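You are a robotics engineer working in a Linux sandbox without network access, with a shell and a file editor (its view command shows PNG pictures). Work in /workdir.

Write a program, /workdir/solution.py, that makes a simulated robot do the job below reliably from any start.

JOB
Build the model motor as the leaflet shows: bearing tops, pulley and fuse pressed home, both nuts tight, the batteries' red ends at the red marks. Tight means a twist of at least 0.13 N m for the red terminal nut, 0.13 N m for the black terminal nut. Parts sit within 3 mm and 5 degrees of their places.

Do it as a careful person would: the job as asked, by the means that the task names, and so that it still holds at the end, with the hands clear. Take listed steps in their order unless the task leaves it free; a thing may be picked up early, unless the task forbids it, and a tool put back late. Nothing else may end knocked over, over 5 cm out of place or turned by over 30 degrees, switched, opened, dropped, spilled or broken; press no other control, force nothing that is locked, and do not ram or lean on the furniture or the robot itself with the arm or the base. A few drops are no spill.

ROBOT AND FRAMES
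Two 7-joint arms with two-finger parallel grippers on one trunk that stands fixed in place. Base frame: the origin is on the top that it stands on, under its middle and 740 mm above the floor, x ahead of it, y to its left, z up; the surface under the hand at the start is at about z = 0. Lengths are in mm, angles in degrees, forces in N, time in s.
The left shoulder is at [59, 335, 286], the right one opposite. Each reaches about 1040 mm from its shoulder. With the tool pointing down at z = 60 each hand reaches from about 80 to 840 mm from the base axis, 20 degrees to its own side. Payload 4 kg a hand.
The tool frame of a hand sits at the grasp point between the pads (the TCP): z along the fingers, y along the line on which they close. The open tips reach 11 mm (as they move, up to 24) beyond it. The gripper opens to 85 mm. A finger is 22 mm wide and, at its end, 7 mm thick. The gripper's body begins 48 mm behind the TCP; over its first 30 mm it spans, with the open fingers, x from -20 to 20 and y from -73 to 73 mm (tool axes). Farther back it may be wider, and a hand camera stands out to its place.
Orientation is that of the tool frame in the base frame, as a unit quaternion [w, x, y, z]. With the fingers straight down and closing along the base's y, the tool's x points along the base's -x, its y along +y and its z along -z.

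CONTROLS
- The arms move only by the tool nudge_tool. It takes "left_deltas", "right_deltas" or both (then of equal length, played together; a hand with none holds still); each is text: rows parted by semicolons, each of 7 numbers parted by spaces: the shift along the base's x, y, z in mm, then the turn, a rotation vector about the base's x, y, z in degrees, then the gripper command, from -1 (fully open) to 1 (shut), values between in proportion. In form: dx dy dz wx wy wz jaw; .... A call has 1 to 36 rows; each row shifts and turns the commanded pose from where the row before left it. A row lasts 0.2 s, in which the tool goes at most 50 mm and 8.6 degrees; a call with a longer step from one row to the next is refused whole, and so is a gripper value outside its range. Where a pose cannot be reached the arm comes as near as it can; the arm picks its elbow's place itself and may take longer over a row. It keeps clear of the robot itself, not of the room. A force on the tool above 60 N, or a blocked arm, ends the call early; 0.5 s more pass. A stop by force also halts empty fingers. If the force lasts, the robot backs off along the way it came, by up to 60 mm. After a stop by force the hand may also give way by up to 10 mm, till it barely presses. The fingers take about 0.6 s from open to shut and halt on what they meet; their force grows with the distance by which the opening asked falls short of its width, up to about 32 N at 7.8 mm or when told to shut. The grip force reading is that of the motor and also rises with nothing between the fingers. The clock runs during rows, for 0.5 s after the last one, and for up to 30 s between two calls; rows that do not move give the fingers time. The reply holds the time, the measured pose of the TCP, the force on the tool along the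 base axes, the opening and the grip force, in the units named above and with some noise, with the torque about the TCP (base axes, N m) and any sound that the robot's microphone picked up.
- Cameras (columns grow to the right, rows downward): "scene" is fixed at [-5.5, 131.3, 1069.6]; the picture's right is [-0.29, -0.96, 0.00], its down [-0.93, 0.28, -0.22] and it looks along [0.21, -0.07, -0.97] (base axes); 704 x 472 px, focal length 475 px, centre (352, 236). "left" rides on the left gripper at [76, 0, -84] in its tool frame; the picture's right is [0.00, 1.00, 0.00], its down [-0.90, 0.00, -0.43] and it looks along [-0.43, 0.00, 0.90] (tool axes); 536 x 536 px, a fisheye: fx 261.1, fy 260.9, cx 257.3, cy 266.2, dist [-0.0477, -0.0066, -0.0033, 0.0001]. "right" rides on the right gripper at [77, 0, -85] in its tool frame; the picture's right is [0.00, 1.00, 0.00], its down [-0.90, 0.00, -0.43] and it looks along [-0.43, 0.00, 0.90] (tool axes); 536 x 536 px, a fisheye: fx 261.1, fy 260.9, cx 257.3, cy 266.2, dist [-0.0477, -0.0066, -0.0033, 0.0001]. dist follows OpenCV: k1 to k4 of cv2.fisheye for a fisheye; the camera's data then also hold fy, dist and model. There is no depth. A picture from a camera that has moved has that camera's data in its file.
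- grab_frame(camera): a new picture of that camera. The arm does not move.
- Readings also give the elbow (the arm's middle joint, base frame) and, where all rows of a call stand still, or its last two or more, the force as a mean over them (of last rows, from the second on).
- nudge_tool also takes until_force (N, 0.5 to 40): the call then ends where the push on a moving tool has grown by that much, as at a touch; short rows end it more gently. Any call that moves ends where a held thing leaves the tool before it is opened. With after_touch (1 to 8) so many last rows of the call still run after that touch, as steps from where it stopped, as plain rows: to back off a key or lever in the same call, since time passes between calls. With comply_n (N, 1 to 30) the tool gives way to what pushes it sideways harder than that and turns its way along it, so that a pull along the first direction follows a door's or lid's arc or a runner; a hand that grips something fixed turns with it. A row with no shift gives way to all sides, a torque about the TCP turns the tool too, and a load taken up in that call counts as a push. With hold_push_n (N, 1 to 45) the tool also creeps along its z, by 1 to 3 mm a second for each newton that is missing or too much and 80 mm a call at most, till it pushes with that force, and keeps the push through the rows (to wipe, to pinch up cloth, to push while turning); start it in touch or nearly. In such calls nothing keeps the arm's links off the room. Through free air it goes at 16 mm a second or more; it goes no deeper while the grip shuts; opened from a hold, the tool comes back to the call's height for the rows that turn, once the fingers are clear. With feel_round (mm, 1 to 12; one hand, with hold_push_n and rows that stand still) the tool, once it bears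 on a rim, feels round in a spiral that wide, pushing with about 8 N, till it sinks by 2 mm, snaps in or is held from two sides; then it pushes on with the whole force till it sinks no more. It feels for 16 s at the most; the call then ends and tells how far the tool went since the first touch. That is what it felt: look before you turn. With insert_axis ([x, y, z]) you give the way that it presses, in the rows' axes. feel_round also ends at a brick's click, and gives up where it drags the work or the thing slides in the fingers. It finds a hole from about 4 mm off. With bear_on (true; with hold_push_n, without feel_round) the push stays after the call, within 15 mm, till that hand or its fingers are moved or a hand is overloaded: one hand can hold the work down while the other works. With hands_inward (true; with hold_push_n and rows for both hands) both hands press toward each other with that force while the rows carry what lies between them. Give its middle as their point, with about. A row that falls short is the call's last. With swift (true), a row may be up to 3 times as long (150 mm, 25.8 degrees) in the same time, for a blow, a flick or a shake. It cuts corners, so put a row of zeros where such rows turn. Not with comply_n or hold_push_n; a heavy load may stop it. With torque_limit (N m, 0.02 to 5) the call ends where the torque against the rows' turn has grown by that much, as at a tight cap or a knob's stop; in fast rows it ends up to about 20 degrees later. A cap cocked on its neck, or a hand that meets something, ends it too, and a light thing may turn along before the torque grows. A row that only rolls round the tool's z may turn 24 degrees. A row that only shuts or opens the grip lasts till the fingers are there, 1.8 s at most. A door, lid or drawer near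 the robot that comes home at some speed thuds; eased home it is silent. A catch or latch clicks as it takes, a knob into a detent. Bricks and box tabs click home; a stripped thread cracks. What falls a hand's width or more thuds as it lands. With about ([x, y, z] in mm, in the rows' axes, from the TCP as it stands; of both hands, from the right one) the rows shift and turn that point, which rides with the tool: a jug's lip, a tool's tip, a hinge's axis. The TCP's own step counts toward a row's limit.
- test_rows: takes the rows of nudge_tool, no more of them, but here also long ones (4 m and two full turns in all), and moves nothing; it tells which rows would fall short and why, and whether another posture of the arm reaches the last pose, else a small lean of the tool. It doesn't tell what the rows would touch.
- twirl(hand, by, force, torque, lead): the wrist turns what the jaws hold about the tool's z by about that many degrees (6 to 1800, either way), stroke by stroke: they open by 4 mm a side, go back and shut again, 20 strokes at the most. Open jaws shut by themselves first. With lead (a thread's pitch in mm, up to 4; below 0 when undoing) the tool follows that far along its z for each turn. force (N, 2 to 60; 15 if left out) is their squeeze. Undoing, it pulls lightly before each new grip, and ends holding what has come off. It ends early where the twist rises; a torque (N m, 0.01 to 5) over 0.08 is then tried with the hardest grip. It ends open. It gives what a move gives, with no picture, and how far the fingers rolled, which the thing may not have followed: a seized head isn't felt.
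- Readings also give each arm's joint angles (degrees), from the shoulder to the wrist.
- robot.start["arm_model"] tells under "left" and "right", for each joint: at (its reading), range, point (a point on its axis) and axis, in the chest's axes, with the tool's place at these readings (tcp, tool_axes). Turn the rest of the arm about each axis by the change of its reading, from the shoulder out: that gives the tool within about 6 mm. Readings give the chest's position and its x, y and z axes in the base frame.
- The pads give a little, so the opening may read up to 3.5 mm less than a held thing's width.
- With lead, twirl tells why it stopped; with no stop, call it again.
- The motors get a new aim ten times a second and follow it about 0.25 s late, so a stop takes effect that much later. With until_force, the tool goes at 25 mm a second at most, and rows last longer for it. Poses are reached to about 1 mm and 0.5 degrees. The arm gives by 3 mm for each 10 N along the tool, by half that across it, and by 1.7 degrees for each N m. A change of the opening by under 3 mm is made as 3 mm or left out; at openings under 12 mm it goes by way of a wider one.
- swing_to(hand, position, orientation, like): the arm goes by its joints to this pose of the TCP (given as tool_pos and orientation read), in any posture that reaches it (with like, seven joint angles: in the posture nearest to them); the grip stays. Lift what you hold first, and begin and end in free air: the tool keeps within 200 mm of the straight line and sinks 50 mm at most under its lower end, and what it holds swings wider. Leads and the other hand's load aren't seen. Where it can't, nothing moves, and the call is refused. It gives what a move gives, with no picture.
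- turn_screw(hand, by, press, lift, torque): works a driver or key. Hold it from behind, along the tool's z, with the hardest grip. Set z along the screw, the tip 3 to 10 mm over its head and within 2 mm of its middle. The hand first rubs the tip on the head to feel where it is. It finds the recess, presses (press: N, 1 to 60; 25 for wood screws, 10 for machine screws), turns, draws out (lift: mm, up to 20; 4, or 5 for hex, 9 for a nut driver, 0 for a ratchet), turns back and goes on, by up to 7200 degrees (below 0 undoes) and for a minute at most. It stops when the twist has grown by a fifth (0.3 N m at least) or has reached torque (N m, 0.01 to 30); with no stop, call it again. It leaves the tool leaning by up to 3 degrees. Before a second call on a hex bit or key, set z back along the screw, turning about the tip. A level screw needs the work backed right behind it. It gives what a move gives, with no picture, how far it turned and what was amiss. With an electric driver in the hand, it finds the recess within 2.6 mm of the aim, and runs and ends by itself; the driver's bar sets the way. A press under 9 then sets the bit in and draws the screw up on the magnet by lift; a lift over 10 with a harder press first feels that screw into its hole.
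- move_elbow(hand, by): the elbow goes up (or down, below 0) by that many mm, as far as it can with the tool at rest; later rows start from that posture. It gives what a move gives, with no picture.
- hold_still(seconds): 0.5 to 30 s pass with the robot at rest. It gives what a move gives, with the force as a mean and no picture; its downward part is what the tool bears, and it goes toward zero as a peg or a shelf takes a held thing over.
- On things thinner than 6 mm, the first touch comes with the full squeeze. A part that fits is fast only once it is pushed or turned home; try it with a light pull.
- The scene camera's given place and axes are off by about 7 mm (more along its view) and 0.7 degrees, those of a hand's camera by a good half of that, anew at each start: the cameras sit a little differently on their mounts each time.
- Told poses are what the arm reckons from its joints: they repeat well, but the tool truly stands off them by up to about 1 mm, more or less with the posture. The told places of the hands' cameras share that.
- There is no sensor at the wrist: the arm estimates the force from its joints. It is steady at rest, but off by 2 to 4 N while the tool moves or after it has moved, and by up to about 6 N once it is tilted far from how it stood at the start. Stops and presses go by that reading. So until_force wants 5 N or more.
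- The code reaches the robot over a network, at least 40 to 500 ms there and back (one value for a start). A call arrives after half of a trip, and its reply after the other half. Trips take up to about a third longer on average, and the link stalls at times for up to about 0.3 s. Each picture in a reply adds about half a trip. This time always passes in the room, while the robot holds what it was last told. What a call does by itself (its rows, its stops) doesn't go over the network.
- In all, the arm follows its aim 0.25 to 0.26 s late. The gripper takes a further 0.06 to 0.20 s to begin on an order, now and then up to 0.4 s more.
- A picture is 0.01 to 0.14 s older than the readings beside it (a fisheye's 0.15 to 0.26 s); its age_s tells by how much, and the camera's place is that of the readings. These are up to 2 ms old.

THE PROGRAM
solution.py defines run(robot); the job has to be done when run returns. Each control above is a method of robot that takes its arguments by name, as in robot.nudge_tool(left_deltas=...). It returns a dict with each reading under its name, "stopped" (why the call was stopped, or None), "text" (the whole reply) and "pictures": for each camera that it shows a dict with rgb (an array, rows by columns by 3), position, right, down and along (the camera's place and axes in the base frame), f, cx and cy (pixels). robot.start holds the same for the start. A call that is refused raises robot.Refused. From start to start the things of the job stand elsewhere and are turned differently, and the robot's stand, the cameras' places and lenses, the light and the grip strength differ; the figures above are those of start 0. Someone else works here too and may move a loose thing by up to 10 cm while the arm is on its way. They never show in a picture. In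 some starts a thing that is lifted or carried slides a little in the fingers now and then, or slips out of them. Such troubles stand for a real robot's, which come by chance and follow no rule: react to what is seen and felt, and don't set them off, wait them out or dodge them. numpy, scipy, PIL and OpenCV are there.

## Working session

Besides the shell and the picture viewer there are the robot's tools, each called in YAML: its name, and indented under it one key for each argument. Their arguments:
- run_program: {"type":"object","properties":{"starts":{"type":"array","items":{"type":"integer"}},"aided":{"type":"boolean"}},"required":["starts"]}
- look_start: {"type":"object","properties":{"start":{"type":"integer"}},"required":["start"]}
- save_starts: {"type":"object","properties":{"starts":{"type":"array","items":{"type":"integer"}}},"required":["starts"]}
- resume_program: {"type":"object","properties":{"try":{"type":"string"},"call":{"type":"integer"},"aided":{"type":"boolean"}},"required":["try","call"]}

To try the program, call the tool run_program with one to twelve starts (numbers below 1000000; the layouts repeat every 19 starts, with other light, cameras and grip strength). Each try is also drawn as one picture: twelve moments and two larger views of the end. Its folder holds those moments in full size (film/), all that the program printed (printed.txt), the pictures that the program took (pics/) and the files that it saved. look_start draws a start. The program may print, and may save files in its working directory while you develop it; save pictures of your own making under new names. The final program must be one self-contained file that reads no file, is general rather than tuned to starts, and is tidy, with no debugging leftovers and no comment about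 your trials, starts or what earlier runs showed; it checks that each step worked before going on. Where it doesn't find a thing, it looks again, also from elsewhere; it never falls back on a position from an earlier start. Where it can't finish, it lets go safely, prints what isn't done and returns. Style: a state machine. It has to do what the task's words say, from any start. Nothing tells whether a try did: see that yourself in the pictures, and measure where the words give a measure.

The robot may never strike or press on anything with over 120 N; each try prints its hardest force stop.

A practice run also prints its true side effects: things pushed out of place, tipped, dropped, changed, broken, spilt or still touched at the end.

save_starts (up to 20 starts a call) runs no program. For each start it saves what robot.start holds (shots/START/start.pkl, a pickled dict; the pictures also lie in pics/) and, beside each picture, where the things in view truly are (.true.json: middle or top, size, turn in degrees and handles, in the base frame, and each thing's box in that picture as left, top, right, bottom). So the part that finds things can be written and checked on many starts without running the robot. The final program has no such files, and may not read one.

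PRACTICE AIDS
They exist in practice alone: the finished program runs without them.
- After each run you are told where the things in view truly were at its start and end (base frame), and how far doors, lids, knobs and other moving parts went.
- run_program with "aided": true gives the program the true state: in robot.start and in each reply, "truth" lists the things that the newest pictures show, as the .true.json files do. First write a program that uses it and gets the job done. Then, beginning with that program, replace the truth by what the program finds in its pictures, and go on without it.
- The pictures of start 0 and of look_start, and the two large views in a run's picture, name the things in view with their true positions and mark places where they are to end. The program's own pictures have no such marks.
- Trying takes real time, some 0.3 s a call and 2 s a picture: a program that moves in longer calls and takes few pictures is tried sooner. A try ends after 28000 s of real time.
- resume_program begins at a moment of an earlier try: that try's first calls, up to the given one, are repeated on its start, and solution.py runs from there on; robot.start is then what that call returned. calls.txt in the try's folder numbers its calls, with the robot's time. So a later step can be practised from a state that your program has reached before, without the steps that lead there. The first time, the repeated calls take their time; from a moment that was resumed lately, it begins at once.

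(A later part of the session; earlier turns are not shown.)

```bash
cd /workdir && cat src/i_bench.py
```

```text
# ---------------------------------------------------------------------------
# What is known of the things on the table, and the looks that keep it up to date
# ---------------------------------------------------------------------------

CLUTTER_HEIGHT, SEATED = 12.0, 2.6
LOOKING = [downward(yaw, lean) for yaw in range(0, 360, 30) for lean in (0, 12, 30)]
ALL_ROUND = [downward(yaw, lean) @ turn(EX, roll) for yaw in range(0, 360, 30)
             for lean, roll in ((0, 0), (12, 0), (35, 0), (10, 25), (10, -25))]


def around(point, reach, cell=3):
    return Grid(np.asarray(point) - reach, np.asarray(point) + reach, cell)


def level(frame):
    return pose((*frame[:2, 3], 0), turn(EZ, heading(frame[:3, 0])))


class Bench:
    """The base with what is built on it, the loose parts, and the other things in the way."""

    def __init__(self, room):
        self.room = room
        self.base, self.loose, self.built = None, [], {}
        self.views, self.decoys = [], []
        self.ground = Grid((-30, -1000), (640, 760), 3)
        self.rough = np.ones(self.ground.size, bool)
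        self.fixtures = NOTHING

    def placed(self, step):
        return Part(step.kind, self.base.frame @ self.built[step.name])

    def goal(self, step):
        """The frame that a step's part is to have, given how the part that takes it stands."""
        seat = step.seat
        if step.host in self.built:
            change = self.built[step.host] @ inverse(STEP[step.host].seat)
            seat = pose((*apply(change, seat[:3, 3])[:2], seat[2, 3]), level(change)[:3, :3] @ seat[:3, :3])
        return self.base.frame @ seat

    def way(self, step):
        return self.base.frame[:3, :3] @ step.way

    def is_pinned(self, step):
        """Whether a later step's part has been built over the seat of this one."""
        lifted = Part(step.kind, shifted(self.goal(step), 8 * EZ))
        return any(self.placed(later).share_in(lifted) > 0
                   for later in STEPS[STEPS.index(step) + 1:] if later.name in self.built)

    def things(self, but=None):
        """The base and all parts; but may name one of them, or a step, to be left out."""
        return ([thing for thing in (self.base, *self.loose) if thing is not None and thing is not but]
                + [self.placed(step) for step in STEPS if step.name in self.built and step is not but])

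    def blockers(self, but=None):
        return [thing.blocker for thing in self.things(but)]

    def missing(self):
        wanted = [step.kind for step in STEPS if step.name not in self.built]
        for part in self.loose:
            if part.kind in wanted:
                wanted.remove(part.kind)
        return wanted

    def obstacles(self, point, reach, but=None):
        """Points on all solid things that a hand working at a point could meet."""
        points = np.vstack([self.fixtures] + [thing.cloud for thing in self.things(but)])
        distances = np.linalg.norm(points - point, axis=1)
        points = points[(distances < reach) & (points[:, 2] > 0.2 * distances - 10)]
        points = points[np.argsort(-points[:, 2])]
        return points[np.unique(np.round(points / 2).astype(int) @ (1 << 24, 1 << 12, 1), return_index=True)[1]]

    def clutter(self, view, point):
        """Points on the rims, nests and cloths that a view shows round a point."""
        points = around(point, 60, 1.5).points(CLUTTER_HEIGHT - 4).reshape(-1, 3)
        points = points[sample(view.roughness, view.project(points)) > 0.06]
        behind = view.at_height(view.project(points), TABLE)
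        points = points[view.sees(behind, [(thing.kind.shape, thing.frame, 2.5) for thing in self.things()])]
        return np.vstack([points * (1, 1, 0) + EZ * z for z in (CLUTTER_HEIGHT - 5, CLUTTER_HEIGHT)])

    def on_table(self, point):
        return self.room.leeway(point) > 0 and np.hypot(*(self.room.fixed[:, :2] - point[:2]).T).min() > 35

    def on_base(self, point):
        return (np.abs(apply(inverse(self.base.frame), point))[:2] < BASE.shape.high[:2]).all()

    # Looking

    def look_at(self, point, distance, arms=None, rotations=LOOKING, unlike=(), others=None):
        """Take a picture of a point with an empty hand, if possible from another side than the
        given views and not from behind the others; None if no hand can."""
        point = np.asarray(point, float)
        obstacles = self.obstacles(point, 400)
        options = []
        for arm in (arm for arm in arms or self.room.arms if not len(arm.load)):
            for cost, tool, joints in self.room.viewpoints(arm, point, distance, rotations):
                camera = tool @ arm.mount
                turned = min((gap(camera, v.camera)[1] for v in unlike), default=0)
                aside = min((slope(unit(camera[:3, 3] - point), unit(v.eye - point)) for v in unlike), default=0)
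                cost += self.room.is_parked(arm) - min(turned, 70) / 15 - min(aside, 25) / 7
                cost += 5 * any(shape.hides(*(apply(inverse(frame), p) for p in (camera[:3, 3], [point])), 3)[0]
                                for shape, frame, _ in others or ())
                options.append((cost, arm, tool, joints))
        options.sort(key=lambda option: option[0])
        clear = (o for o in options if hand_clearance(o[2], FULL_OPENING, obstacles) > 15)
        for _, arm, tool, joints in itertools.islice(clear, 5):
            with suppress(Refusal):
                self.room.rise(arm)
                arm.open_to(FULL_OPENING)
                self.room.travel(arm, tool, joints)
                return arm.look()
        return None

    def look_twice(self, point, distance=170, earlier=(), others=None):
        """Pictures of a point from two more sides, added to the earlier ones."""
        views = list(earlier)
        for _ in range(2):
            views += filter(None, [self.look_at(point, distance, unlike=views, others=others)])
        if not views:
            raise Refusal("no camera can be brought there")
        return views

    def sweep(self, places, distance=260):
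        """Add pictures of those of the places that are on the table to the views."""
        for x, y in places:
            if self.room.sides[0] + 110 < y < self.room.sides[1] - 110:
                self.views = self.views[-27:] + list(filter(None, [self.look_at((x, y, 0), distance)]))

    # The base

    def find_base(self, views):
        """Search the views, one at a time, for the base; tells whether it was found."""
        grid, found = Grid((60, -600), (540, 600), 8), []
        for place in itertools.islice(filter(self.on_table, spots(BASE, views, grid, TABLE)), 3):
            for view in best_views(views, place, 80, 2):
                found += [locate_base(view, frame) for frame in guesses(BASE, [view], place, TABLE)]
        trace('find_base', [(round(f.support, 2), np.round(f.frame[:3, 3])) for f in found])
        best = max(found, key=lambda f: f.support, default=None)
        if best is None or best.support < 0.35:
            return False
        self.base = Part(BASE, level(best.frame))
        return True

    def track_base(self, views, others=()):
        """Refit the base in new views; tells whether it still stands about where it did."""
        others = [*others, *self.blockers(self.base)]
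        for doubt in (2.5, 8):
            found = fit(BASE.shape, self.base.frame, views, (doubt, doubt, 1, 0.3, 0.3, doubt),
                        reaches(views, self.base.middle, doubt), others, level(self.base.frame))
            trace('base', round(found.support, 2), np.round(found.frame[:3, 3] - self.base.frame[:3, 3], 2), round(found.frame[2, 3], 1))
            if found.support > (0.4 if gap(found.frame, self.base.frame)[0] < 1.5 else 0.5):
                self.base.frame = found.frame
                return True
        return False

    def regain_base(self):
        """Find the base again after it has been moved."""
        views = self.look_twice(self.base.middle, 260)
        if not (self.find_base(views) and self.track_base(self.look_twice(self.base.middle, 200))):
            raise Trouble("the base is not to be seen")

    def calibrate(self, arm):
        """Learn how an arm's camera sits by looking at the base from several sides."""
        views = []
        for _ in range(9):
            view = self.look_at(apply(self.base.frame, EZ * PLATE), 185, [arm], ALL_ROUND, views)
            if view is not None and locate_base(view, self.base.frame).support < 0.4:
                before = self.base.frame
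                if self.find_base([view]) and gap(before, self.base.frame)[0] > 8:
                    views, self.views = [view], []
            elif view is not None:
                views.append(view)
            frame = calibrate(arm.lens, views, self.base.frame) if len(views) >= 5 else None
            if frame is not None:
                self.base.frame, arm.calibrated = frame, True
                self.views += views
                return
        raise Trouble(f"the {arm.name} camera could not be calibrated on the base")

    # The loose parts

    def search(self, views, grid, on_base, leads=()):
        """The missing parts that the views show on the table, or else on the base's plate."""
        known = self.things() + self.decoys
        found = search(self.missing(), views, grid, known, self.on_table, leads)
        if on_base and not found:
            found = search(self.missing(), views, grid, known[1:], self.on_base, leads, PLATE + 2)
        return found

    def seek(self, on_base=False):
        """Search the views for the parts that are still missing."""
        while self.missing() and self.views:
            found = self.search(self.views, self.ground, on_base)
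            self.loose += found
            if not found:
                break

    def examine(self, part):
        """Look closely at a doubtful part from two sides, and keep what is found there."""
        self.loose.remove(part)
        with suppress(Refusal):
            views = self.look_twice(part.middle)
            for thing in self.search(views, around(part.middle, 130), self.on_base(part.middle), [part]):
                if np.linalg.norm(thing.middle - part.middle) < 25 and thing.score > 0.5:
                    thing.score = max(thing.score, SURE)
                if thing.score >= SURE:
                    self.loose.append(thing)
        if not any(thing.overlaps(part) for thing in self.loose):
            self.decoys.append(part)

    def map_ground(self):
        """Note where the table is not known to be bare, and the stands that the armature lies on."""
        rough, weights = self.ground.mosaic(self.views, 3, lambda v: np.float32(v.roughness > 0.035))
        table = self.ground.mosaic(self.views, 0, lambda v: v.likeness("table"))[0]
        self.rough = (rough > 0.25) | (weights < 0.02) | (table < 0.4)
        for part in self.loose:
            if part.kind is ARMATURE and ARMATURE.foot(part.frame) > 7:
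                self.fixtures = apply(pose(part.frame[:3, 3], level(part.frame)[:3, :3]), STANDS.cloud)

    def free_spots(self, part, count=3):
        """Places on bare ground, well apart, where a part may be set down; the handiest first."""
        taken = self.rough.copy()
        for points in [self.fixtures] + [thing.cloud for thing in self.things()]:
            taken[self.ground.cells(points)] = True
        room = cv2.distanceTransform(np.uint8(~taken), cv2.DIST_L2, 5) * self.ground.cell - part.kind.shape.radius
        points = self.ground.points(TABLE)
        remoteness = np.hypot(points[..., 0] - 300, 0.4 * points[..., 1])
        merit = np.where(room > 8, np.minimum(room, 45) - remoteness / 6, -np.inf)
        found = []
        while len(found) < count and np.isfinite(merit.max()):
            found.append(points.reshape(-1, 3)[merit.argmax()])
            merit[np.linalg.norm(points - found[-1], axis=2) < 130] = -np.inf
        return found

    # The built parts

    def check(self, step, views, last_seen, finished):
        """Measure a part that should be in its seat; gives whether it is, and the best fit.

        A part that is not yet finished may stand short of its seat. The fits start in the seat, where the
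        part was last seen, short of the seat, and caught on the rim on each side."""
        kind, way, others = step.kind, self.way(step), self.blockers(step)
        goal = self.goal(step)
        last_seen, slack = kind.nearest(last_seen, goal), 0.0 if finished else 6.0
        marks, basis, widths = corners(kind.shape.low, kind.shape.high), self.base.frame[:3, :3], (5, 3, 2, 1.5)
        on_rims = [pose(goal[:3, 3] + 4 * side - 2 * way, turn(np.cross(side, EZ), lean) @ goal[:3, :3])
                   for axis, lean in zip(basis.T, (7, 4)) for side in (axis, -axis)]
        starts = [(1.0, last_seen), (1.0, shifted(goal, -4 * way))] + [(0.92, start) for start in on_rims]

        def error(frame):
            misses = apply(kind.nearest(frame, goal), marks) - apply(goal, marks)
            return np.linalg.norm(misses + way * np.clip(-misses.mean(0) @ way, 0, slack), axis=1).max()
        fits = [(1.15, fit(kind.shape, goal, views, (0.6, 0.6, 0.15, 0.3, 0.3, 1), widths, others, basis=basis))]
        for trust, start in starts:
            found = fit(kind.shape, start, views, (2, 2, 2, 2, 2, 3), widths, others, basis=basis)
            if (found.frame - goal)[:3] @ (*kind.shape.middle, 1) @ way < 1.5:
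                fits.append((trust, found))
        best = max(fits, key=lambda f: f[0] * f[1].support)[1]
        trace('check', step.name, [(round(f.support, 2), round(float(error(f.frame)), 1)) for _, f in fits], np.round(apply(inverse(self.base.frame), kind.nearest(best.frame, goal)[:3, 3]) - step.seat[:3, 3], 1))
        seated = is_borne_out(best) and error(best.frame) < SEATED
        if seated:
            self.built[step.name] = inverse(self.base.frame) @ kind.nearest(best.frame, goal)
        return seated, best
```

```bash
cd /workdir && cat src/k_job.py
```

```text
# ---------------------------------------------------------------------------
# The job: a state machine whose states are methods that return the next state
# ---------------------------------------------------------------------------

SURVEYS = [
    [(340, 130), (130, 150), (320, 360), (340, -130), (130, -150), (320, -360), (330, -590), (150, -530)],
    [(430, 270), (230, 260), (160, 480), (400, 0), (430, -270), (220, -270), (230, -470), (430, -500)],
    [(520, 350), (330, 520), (60, 200), (150, 0), (60, -200), (520, -350), (250, -740), (500, -680)],
]
ATTEMPTS, LANDED, THIN = 10, 1.7, 8.0


class Job:
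    def __init__(self, robot):
        self.sounds = []
        self.arms = [Arm(robot, name, self.sounds) for name in ("left", "right")]
        self.room = Room(self.arms)
        self.bench = Bench(self.room)
        self.fast, self.failures, self.hints = set(), Counter(), []
        self.step = self.part = self.plan = self.held = self.last_seen = self.spot = None
        self.sights, self.regrasps = [], Counter()

    def run(self, state):
        while state is not None:
            trace('state', self, state)
            try:
                state = state()
            except Trouble as trouble:
                name = self.step.name if self.step else "looking"
                print(f"{name}: {trouble}")
                trace('TROUBLE', trouble)
                self.failures[name] += 1
                state = self.recover if self.failures[name] < ATTEMPTS else self.finish

    def is_done(self, step):
        return step.name in self.bench.built and (step.finish is None or step.name in self.fast)

    # Finding the kit

    def survey(self):
        """Map the table, find the base, and calibrate both hand cameras on it."""
        bench = self.bench
        bench.views = []
        for places in SURVEYS:
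            bench.sweep(places)
            if bench.views:
                self.room.measure(bench.views)
                if bench.find_base(bench.views):
                    break
        else:
            raise Trouble("the base is not to be seen")
        for arm in sorted(self.arms, key=self.room.is_parked):
            bench.calibrate(arm)
        bench.sweep([p for p in SURVEYS[0] if all(np.hypot(*(v.eye[:2] - p)) > 110 for v in bench.views)])
        self.room.measure(bench.views)
        bench.seek()
        bench.map_ground()
        return self.take_stock

    def take_stock(self):
        """Make sure of every loose part, looking near the hints and then all over for missing ones."""
        bench = self.bench
        places = [hint[:2] + by for hint in self.hints for by in ((0, 0), (-50, 50), (40, -60))]
        places += [place for survey in SURVEYS[1:] + SURVEYS[:1] for place in survey]
        for _ in range(50):
            trace('stock', [(p.kind.name, round(p.score, 2), np.round(p.middle)) for p in bench.loose if p.score < SURE], [k.name for k in bench.missing()])
            doubtful = [part for part in bench.loose if part.score < SURE]
            if doubtful:
                bench.examine(doubtful[0])
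            elif bench.missing() and places:
                bench.sweep(places[:3], 220)
                places = places[3:]
            else:
                break
            bench.seek(on_base=self.step is not None)
        self.hints, bench.views = [], []
        return self.choose

    # Taking a part

    def choose(self):
        """Take the next step of the leaflet, and the loose part that suits it best."""
        if "pop" in self.sounds:
            self.fast -= {step.name for step in STEPS if step.finish != "tighten"}
        self.sounds.clear()
        self.step = next((step for step in STEPS if not self.is_done(step)), None)
        if self.step is None:
            return self.inspect
        if self.step.name in self.bench.built:
            return getattr(self, self.step.finish)
        if self.bench.is_pinned(self.step):
            return self.finish
        parts = [part for part in self.bench.loose if part.kind is self.step.kind]
        if not parts:
            self.failures[self.step.name] += 1
            self.bench.decoys = [decoy for decoy in self.bench.decoys if decoy.misses >= 2]
            raise Trouble("the part has not been found")
        plans = [(plan_carry(part.kind, pick_station(self.bench, part), seat_station(self.bench, self.step, part),
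                             self.arms), part) for part in parts]
        self.plan, self.part = min(plans, key=lambda p: (p[0].cost if p[0] else 99) + 3 * p[1].misses
                                   - 200 * self.bench.on_base(p[1].middle))
        return self.sight

    def sight(self):
        """Look at the part with the hand that is to take it, from another side than that hand will hover on.

        If no hand is chosen yet, look from three sides."""
        bench, part, plan, view = self.bench, self.part, self.plan, None
        if plan is not None:
            tool = backed(plan.pick.frame @ plan.grasp, HOVER)
            ray, yaw = unit(part.middle - (tool @ plan.arm.mount)[:3, 3]), heading(tool[:3, 1]) - 90
            rotations = [downward(yaw + a, lean) for a in (0, 30, -30) for lean in (12, 0, 20, 30, -10)]
            view = bench.look_at(part.middle, 165, [plan.arm], [r for r in rotations if slope(r @ SIGHT, ray) > 15])
        self.sights = [view]
        if view is None:
            view = bench.look_at(part.middle, 165, rotations=[downward(yaw, 12) for yaw in range(0, 360, 30)])
            self.sights = bench.look_twice(part.middle, earlier=filter(None, [view]))
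        self.refind()
        return self.prepare

    def refind(self):
        bench, part = self.bench, self.part
        floor, others = PLATE + 2 if bench.on_base(part.middle) else FLOOR, bench.blockers(part)
        found = identify(part.kind, self.sights, part.middle, floor, others, part.frame, part.trust)
        trace('refind', found and (round(found.score, 2), np.round(found.middle, 1), np.round(gap(part.kind.nearest(found.frame, part.frame), part.frame), 1), round(part.kind.foot(found.frame), 1)))
        if found is None or found.score < 0.4:
            bench.loose.remove(part)
            bench.decoys.append(part)
            self.hints = [part.middle]
            raise Trouble("the part is not where it was")
        part.frame = part.kind.nearest(steady(part.kind, self.sights, found.frame, others), part.frame)
        trace('part', part)

    def prepare(self):
        """Plan the carry: straight to the seat, or first to a spot where the part can be taken better."""
        bench, part, step = self.bench, self.part, self.step
        source = pick_station(bench, part, bench.clutter(self.sights[0], part.middle))
        toll = 0.8 + self.regrasps[step.name]
        if toll > ATTEMPTS:
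            raise Trouble("no grasp is good enough")
        self.plan, direct = plan_route(bench, part, source, seat_station(bench, step, part), toll)
        if self.plan is None:
            part.bumps = NOTHING
            raise Trouble("there is no way to take the part")
        self.spot = None if direct else self.plan.place
        trace('plan', self.plan.arm.name, round(self.plan.cost, 2), round(self.plan.width, 1), round(self.plan.pick.opening), [round(slope(-(s.frame @ self.plan.grasp)[:3, 2])) for s in (self.plan.pick, self.plan.place)], np.round(self.plan.grasp[:3, 3], 1), '' if direct else 'STAGE')
        return self.approach

    def approach(self):
        """Hover over the part and measure it from there; plan again if it lies otherwise."""
        part, plan, arm = self.part, self.plan, self.plan.arm
        self.room.rise(arm)
        arm.open_to(FULL_OPENING if plan.pick.opening > 60 else 60)
        self.room.travel(arm, backed(plan.pick.frame @ plan.grasp, HOVER), plan.pick.joints)
        self.sights.append(arm.look())
        self.refind()
        distance, angle = gap(part.kind.nearest(part.frame, plan.pick.frame), plan.pick.frame)
        if max(distance / 3.5, angle / 8) < len(self.sights) / 2:
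            return self.pick
        if len(self.sights) > 5:
            raise Trouble("the pictures do not agree on how the part lies")
        return self.prepare

    def pick(self):
        """Lower the fingers round the part and close them on it."""
        part, plan, arm = self.part, self.plan, self.plan.arm
        frame = part.kind.nearest(part.frame, plan.pick.frame)
        tool = frame @ plan.grasp
        arm.open_to(plan.pick.opening)
        arm.slide(backed(tool, 30))
        if arm.probe(tool, 3.0) or np.ptp(part.cloud[:, 2]) < THIN and arm.probe(shifted(tool, -9 * EZ), 0.8):
            trace('touched', np.round(apply(inverse(tool), arm.tool[:3, 3]), 1), overlap(arm.tool, plan.width, part.cloud), arm.lowest(arm.tool))
            if min(overlap(arm.tool, plan.width, part.cloud), part.cloud[:, 2].max() - arm.lowest(arm.tool)) < 3.2:
                part.bumps = np.vstack([part.bumps, apply(arm.tool, finger_ends(plan.pick.opening))])
                arm.slide(backed(arm.tool, HOVER), 8)
                raise Trouble("a finger met something on its way down")
            arm.nudge([np.r_[EZ, 0, 0, 0]])
        arm.open_to(0)
        trace('closed', arm.width, plan.width, np.round(apply(inverse(tool), arm.tool[:3, 3]), 1))
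        if not plan.width - 4 < arm.width < plan.width + 2:
            self.miss()
        self.held = self.measure_grasp(frame)
        self.bench.loose.remove(part)
        self.hints = [part.middle]
        arm.load = apply(self.held, corners(part.kind.shape.low, part.kind.shape.high))
        trace('inhand', self)
        arm.slide(shifted(arm.tool, 25 * EZ), 6)
        return self.carry if self.spot is None else self.set_down

    def measure_grasp(self, frame):
        """How a part that lay at a frame sits in the hand, from a picture taken before it is lifted."""
        arm, kind = self.plan.arm, self.part.kind
        held, view = inverse(arm.tool) @ frame, arm.look()
        held[1, 3] = inverse(self.plan.grasp)[1, 3]
        found = max((fit(kind.shape, arm.tool @ held, [view], (1.2, 0.3, 0.1, 0.3, 0.3, 0.3), widths,
                         basis=arm.tool[:3, :3]) for widths in ((5, 3.5, 2.5, 1.5), (2.5, 2, 1.5))),
                    key=lambda f: f.support)
        trace('grasp', round(found.support, 2), np.round(apply(inverse(arm.tool) @ found.frame, kind.shape.middle) - apply(held, kind.shape.middle), 2))
        if found.support < 0.3 and not self.part.misses:
            self.miss()
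        return inverse(arm.tool) @ found.frame if found.support > 0.45 else held

    def miss(self):
        """Let go after a grasp that failed; what is missed twice with empty fingers is no part."""
        part, arm = self.part, self.plan.arm
        part.misses += 1 if arm.width < 3 else 0.1
        if arm.width > self.plan.width + 2:
            part.bumps = np.vstack([part.bumps] + [apply(arm.tool, finger_ends(arm.width, back)) for back in (0, 3)])
        arm.open_to(self.plan.pick.opening)
        arm.slide(backed(arm.tool, HOVER), 8)
        if part.misses >= 2:
            self.bench.loose.remove(part)
            self.bench.decoys.append(part)
        raise Trouble("the fingers did not close on the part")

    # Carrying it

    def holds(self):
        return self.held is not None and self.plan.arm.width > 2.5

    def check_hold(self, view, way=-EZ, most=13):
        """Make sure that the part is still held, and note how far it has slid that way in the fingers."""
        arm, kind = self.plan.arm, self.part.kind
        self.hints = [self.hints[0], (self.hints[0] + arm.tool[:3, 3]) / 2, arm.tool[:3, 3]]
        if not self.holds():
            raise Trouble("the part has slipped out of the fingers")
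        before = arm.tool @ self.held
        slides = np.r_[0, 3:most + 1:2]
        fits = [fit(kind.shape, shifted(before, slide * way), [view], (0.3, 0.3, 1 if slide else 0.3, 0.3, 0.3, 0.3),
                    (2.5, 2, 1.5), self.bench.blockers()) for slide in slides]
        merits = [f.support * (0.3 + np.mean(colouring(f) + [0.5])) for f in fits]
        best = fits[np.argmax(merits * (1 - 0.05 * np.sqrt(slides)))]
        slide = (apply(best.frame, kind.shape.middle) - apply(before, kind.shape.middle)) @ way
        trace('hold', ' '.join(f'{f.support:.2f}' for f in fits), round(slide, 1))
        if best.support > 0.42 and slide > 1.8:
            self.held = inverse(arm.tool) @ shifted(before, slide * way)
            arm.load = apply(self.held, corners(kind.shape.low, kind.shape.high))
        trace('inhand', self)

    def seated(self):
        """The tool's pose with the held part in its seat."""
        goal, kind = self.bench.goal(self.step), self.step.kind
        if kind.round_axis is not None:
            goal = kind.spun(goal, (self.plan.arm.tool @ self.held)[:3, 1])
        return goal @ inverse(self.held)

    def observe(self):
        """Measure the held part and the base in one picture; tells whether the base is still there."""
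        arm = self.plan.arm
        view = arm.look()
        self.check_hold(view)
        return self.bench.track_base([view], [(self.step.kind.shape, arm.tool @ self.held, 1.0)])

    def stand_at(self, station):
        """Where the hand, holding the part as it does, best stands at a station; None if nowhere."""
        arm, grasp = self.plan.arm, inverse(self.held)
        bearing = Bearing(grasp[:3, :3], self.plan.width, grasp[None, :3, 3], np.zeros(1))
        found = station.stands(bearing, [arm], np.inf).get(arm)
        return found and found[1][0]

    def carry(self):
        """Take the part over its seat and line it up."""
        arm, step, plan = self.plan.arm, self.step, self.plan
        hover = shifted(plan.place.frame @ plan.grasp, -self.bench.way(step) * (step.depth + 7))
        self.room.travel(arm, self.room.raised(arm, hover), plan.place.joints)
        if not self.observe():
            self.bench.regain_base()
            raise Trouble("the base has been moved")
        arm.slide(shifted(self.seated(), -self.bench.way(step) * (step.depth + 8)), 12)
        return self.insert

    def set_down(self):
        """Stand the held part on a free spot, to take it again from there."""
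        bench, part, arm = self.bench, self.part, self.plan.arm
        stations = (table_station(bench, part, lying(part.kind, rest, spot), floor) for floor in (0.5, -20)
                    for rest in [part.frame[:3, :3]] + part.kind.stands for spot in bench.free_spots(part, 6))
        stand, self.spot = self.spot or next(filter(None, map(self.stand_at, stations)), None), None
        if stand is None:
            raise Trouble("there is no free spot to set the part down")
        self.regrasps[self.step.name] += 1
        self.room.travel(arm, self.room.raised(arm, stand.frame @ inverse(self.held)), stand.joints)
        self.check_hold(arm.look())
        tool = stand.frame @ inverse(self.held)
        arm.slide(shifted(tool, 22 * EZ))
        arm.probe(shifted(tool, -4 * EZ))
        part.frame = arm.tool @ self.held
        trace('set', part.kind.foot(part.frame))
        bench.loose.append(Part(part.kind, shifted(part.frame, -part.kind.foot(part.frame) * EZ), trust=1.15))
        self.let_go(stand.opening)
        return self.choose

    def let_go(self, opening):
        arm = self.plan.arm
        arm.open_to(opening)
        arm.load, self.held, self.hints = NOTHING, None, []
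        with suppress(Trouble):
            arm.slide(backed(arm.tool, 25), 6)

    # Putting it in place

    def insert(self):
        """Slide the part in, feeling for the opening if it lands on the rim."""
        arm, step, way = self.plan.arm, self.step, self.bench.way(self.step)
        if not self.observe():
            raise Trouble("the base is not to be seen")
        arm.slide(shifted(self.seated(), -way * (step.depth + 3)), 2)
        trace('lined', np.round(arm.tool[:3, 3] - self.seated()[:3, 3] + way * (step.depth + 3), 2))
        self.sounds.clear()
        methods = {PULLEY: self.thread_on, RED_NUT: self.start_nut, BLACK_NUT: self.start_nut, FUSE: self.plug_in}
        if not methods.get(step.kind, self.lower_in)(arm, way):
            arm.slide(shifted(arm.tool, -way * (step.depth + 8)), 3)
            raise Trouble("the part would not go in")
        if "snap" in self.sounds:
            self.fast.add(step.name)
        self.last_seen = arm.tool @ self.held
        self.bench.built[step.name] = step.seat
        self.let_go(max(self.plan.place.opening, arm.width))
        return self.verify

    def shortfall(self, expected):
        """How far the held part is from its seat; if that is not as expected, it may have slid."""
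        arm, way = self.plan.arm, self.bench.way(self.step)
        excess = (self.seated() - arm.tool)[:3, 3] @ way - expected
        if not -3 < excess < LANDED or not self.holds():
            self.check_hold(arm.look(), -EZ * np.sign(excess), abs(excess) + 1)
        trace('short', round((self.seated() - arm.tool)[:3, 3] @ way, 1), 'of', self.step.depth, np.round((arm.tool - self.seated())[:2, 3], 2))
        return (self.seated() - arm.tool)[:3, 3] @ way

    def lower_in(self, arm, way):
        step = self.step
        arm.probe(shifted(self.seated(), way * (-step.drop or 3)), 1.5)
        short = self.shortfall(step.drop)
        for spiral, enough in ((2.5, step.drop + LANDED), (4, max(step.depth - 3.5, step.drop + LANDED))):
            if short > enough and "snap" not in self.sounds:
                arm.nudge([np.zeros(6)] * 3, hold_push_n=PRESS if step.finish else 8, feel_round=spiral,
                          insert_axis=way.tolist())
                short = self.shortfall(step.drop)
        if "snap" in self.sounds:
            return True
        if not -4 < short < max(min(step.depth - 3, 7), step.drop + LANDED):
            return False
        if step.finish == "press":
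            arm.probe(shifted(arm.tool, 24 * way), force=PRESS)
        return True

    def thread_on(self, arm, way):
        """Slide the pulley over the shaft's end with a push too light to move the base."""
        step, bend = self.step, np.zeros(3)
        across = np.array([np.cross(way, EZ), EZ])
        for offset in ((0, 0), (0, 0), (0, 1), (0, -1), (1, 0), (-1, 0), (0, 2), (0, -2), (1.5, 1.5), (-1.5, 1.5),
                       (1.5, -1.5), (-1.5, -1.5)):
            line = shifted(self.seated(), bend + offset @ across)
            arm.slide(shifted(line, -way * (step.depth + 3)), 2)
            arm.probe(shifted(line, -way * step.drop))
            miss = arm.tool[:3, 3] - line[:3, 3]
            trace('short', round(-miss @ way, 1), 'of', step.depth, offset, np.round(across @ miss, 2))
            if -miss @ way < 5.5:
                return True
            if self.shortfall(0) < step.depth - 2.5:
                bend += offset @ across + miss - way * (miss @ way)
        return False

    def plug_in(self, arm, way):
        """Feel for the fuse's slot with light touches, and push only where the blades sink below its rim."""
        step, rim = self.step, self.step.depth - 0.5
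        offsets = [(0, y) for y in (0, 1.3, -1.3, 2.4, -2.4, 0.5, -0.6, 3.5, -3.5)]
        for rank, offset in enumerate(offsets + [(x, y) for y in (0.5, -0.8, 1.8, -2) for x in (1.4, -1.4)]):
            line = shifted(self.seated(), self.bench.base.frame[:3, :2] @ offset)
            arm.slide(shifted(line, -way * (step.depth + 3)), 2)
            touched = arm.probe(shifted(line, -way * 1.5), 1.5)
            short = self.shortfall(step.depth)
            trace('plug', offset, np.round((arm.tool[:3, 3] - self.seated()[:3, 3]) @ self.bench.base.frame[:3, :3], 2))
            if touched and short < rim - max(1 - rank / 20, 0.7) or "snap" in self.sounds:
                arm.probe(shifted(arm.tool, 24 * way), force=PRESS)
                return "snap" in self.sounds or abs(self.shortfall(0)) < LANDED
            rim = max(rim, min(short, step.depth + 1))
            arm.slide(shifted(line, -way * (step.depth + 3)), 2)
        return False

    def start_nut(self, arm, way):
        """Stand the nut on its stud and give it its first turn; one that finds no thread is upside down."""
        arm.probe(shifted(self.seated(), way))
        short = self.shortfall(self.step.depth)
        if short < 1:
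            middle = pose(self.part.kind.shape.middle)
            flip = middle @ pose(rotation=ON_HEAD) @ inverse(middle)
            self.held, self.part.frame = self.held @ flip, self.part.frame @ flip
        if not 1 <= short < self.step.depth + 6:
            return False
        arm.twirl(360)
        return True

    def verify(self):
        """See from two sides, and in doubt from two more, that the step's part is in its seat."""
        bench, step = self.bench, self.step
        part, views = bench.placed(step), []
        top = np.array([*part.middle[:2], part.cloud[:, 2].max()])
        for _ in range(2):
            views = bench.look_twice(top, 160, views, bench.blockers(step)[1:] if top[2] < 50 else None)
            if not bench.track_base(views):
                bench.regain_base()
            seated, found = bench.check(step, views, self.last_seen, self.is_done(step))
            if seated:
                return self.choose
        self.unbuild()
        if is_borne_out(found):
            bench.loose.append(Part(step.kind, found.frame, SURE))
        raise Trouble("the part is not in its seat")

    def unbuild(self):
        """Count the step's part as missing, and likely to lie near its seat."""
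        self.hints = [self.bench.placed(self.step).middle]
        del self.bench.built[self.step.name]
        self.fast.discard(self.step.name)

    # Making it fast

    def bring_hand(self, stances, width):
        """Bring the handiest hand over the best of some tool poses, given in the base's frame."""
        bench, options = self.bench, []
        tools = [bench.base.frame @ stance for stance in stances]
        obstacles = bench.obstacles(tools[0][:3, 3], 230, self.step)
        clear = [min(hand_clearance(shifted(tool, z * EZ), width, obstacles) for z in (0, 15)) for tool in tools]
        for arm in self.arms:
            options += [(cost + self.room.is_parked(arm) / 2 - min(room, 6) / 3, arm, stance, joints)
                        for stance, room, joints, cost in zip(stances, clear, *self.room.postures(arm, tools))
                        if room > 0.5 and np.isfinite(cost)]
        if not options:
            raise Trouble("no hand can get at the part")
        _, arm, stance, joints = min(options, key=lambda option: option[0])
        self.room.rise(arm)
        arm.open_to(max(width, 60))
        self.room.travel(arm, self.room.raised(arm, bench.base.frame @ stance), joints)
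        if not bench.track_base([arm.look()]):
            bench.regain_base()
            raise Trouble("the base has been moved")
        arm.open_to(width)
        self.last_seen = bench.goal(self.step)
        return arm, bench.base.frame @ stance

    def press(self):
        """Press the part home with the tips of the shut fingers."""
        step = self.step
        place = [*self.bench.built[step.name][:2, 3], step.seat[2, 3] + step.kind.shape.high[2] + fingertip(0)]
        arm, tool = self.bring_hand([pose(place, downward(yaw)) for yaw in range(0, 360, 30)], 0)
        arm.slide(shifted(tool, 10 * EZ), 12)
        pressed = arm.probe(shifted(tool, -18 * EZ), force=PRESS)
        trace('pressed', pressed, arm.tool[2, 3] - tool[2, 3])
        arm.slide(shifted(tool, 25 * EZ), 8)
        if not pressed:
            self.unbuild()
            raise Trouble("the fingertips met nothing")
        self.fast.add(step.name)
        return self.verify

    def pinch(self):
        """Squeeze the pulley home against the end of the commutator, so that the posts bear no load."""
        x, y, _ = apply(self.bench.built["armature"], (46.2 + HUB_SPAN / 2, 0, 0))
        stances = [pose((x, y + side * (PAD_HALF_WIDTH + 5.3), AXIS_Z - 7 + fingertip(HUB_SPAN)), downward(yaw))
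                   for side in BOTH for yaw in (90, 270)]
        arm, tool = self.bring_hand(stances, HUB_SPAN + 14)
        outward = unit(np.cross(self.bench.way(self.step), EZ))
        outward *= np.sign(outward @ (tool[:3, 3] - self.last_seen[:3, 3]))
        for aside in (0, 0.8, 1.6):
            arm.slide(shifted(tool, 28 * EZ + aside * outward), 12)
            arm.probe(shifted(tool, aside * outward), 2.0)
            trace('pinch', aside, arm.tool[2, 3] - tool[2, 3], (arm.tool[:3, 3] - tool[:3, 3]) @ outward)
            if arm.tool[2, 3] < tool[2, 3] + 3:
                arm.open_to(HUB_SPAN - 9)
                break
        span = arm.width
        trace('span', span)
        arm.open_to(HUB_SPAN + 14)
        arm.slide(shifted(arm.tool, 35 * EZ), 8)
        if "snap" not in self.sounds and abs(span - HUB_SPAN) > 0.8:
            self.failures[self.step.name] += 1
        else:
            self.fast.add(self.step.name)
        if self.failures[self.step.name] >= ATTEMPTS:
            raise Trouble("the pulley would not go home")
        return self.verify

    def tighten(self):
        """Run the nut down till it resists, and again to prove that it turns no further."""
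        step = self.step
        place = [*step.seat[:2, 3], step.seat[2, 3] + 4.5 + fingertip(18)]
        arm, tool = self.bring_hand([pose(place, downward(yaw)) for yaw in range(0, 360, 30)], 28)
        arm.slide(shifted(tool, 22 * EZ), 12)
        arm.probe(tool, 2.0)
        for _ in range(6 if arm.tool[2, 3] < tool[2, 3] + 4 else 0):
            rolled, resisted = arm.twirl(1800)
            if resisted and rolled < 20:
                self.fast.add(step.name)
                break
        arm.slide(shifted(arm.tool, 30 * EZ), 8)
        if step.name not in self.fast:
            self.failures[step.name] += 2
        if self.failures[step.name] >= ATTEMPTS:
            raise Trouble("the nut would not come tight")
        return self.verify

    # Troubles and the end

    def recover(self):
        """Lift the hands clear; go on with a part that is still held, else take stock again."""
        if self.held is not None and not self.holds():
            self.plan.arm.load, self.held = NOTHING, None
            self.regrasps.clear()
        for arm in self.arms:
            self.room.rise(arm)
        if not all(arm.calibrated for arm in self.arms):
            return self.survey
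        if self.held is None:
            return self.take_stock
        return self.set_down

    def inspect(self):
        """Look the whole motor over; any step that is found amiss is taken up again."""
        bench, views = self.bench, []
        for _ in range(4):
            views += filter(None, [bench.look_at(bench.base.middle, 200, rotations=ALL_ROUND, unlike=views)])
        if not views or not bench.track_base(views):
            bench.regain_base()
            raise Trouble("the base has been moved")
        for step in STEPS:
            self.step, self.last_seen = step, bench.placed(step).frame
            if not bench.check(step, views, self.last_seen, True)[0]:
                self.verify()
        return self.finish

    def finish(self):
        """Let go of anything still held, take the hands away, and say what is not done."""
        with suppress(Trouble):
            if self.holds():
                self.set_down()
        for arm in self.arms:
            with suppress(Trouble):
                if len(arm.load):
                    arm.probe(shifted(arm.tool, -EZ * (arm.lowest(arm.tool) + 3)), 8)
                    self.let_go(min(self.plan.width + 10, FULL_OPENING))
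            with suppress(Trouble):
                self.room.park(arm)
        undone = [step.name for step in STEPS if not self.is_done(step)]
        print("Not done: " + ", ".join(undone) if undone else "The motor is built.")


def run(robot):
    job = Job(robot)
    job.run(job.survey)
```

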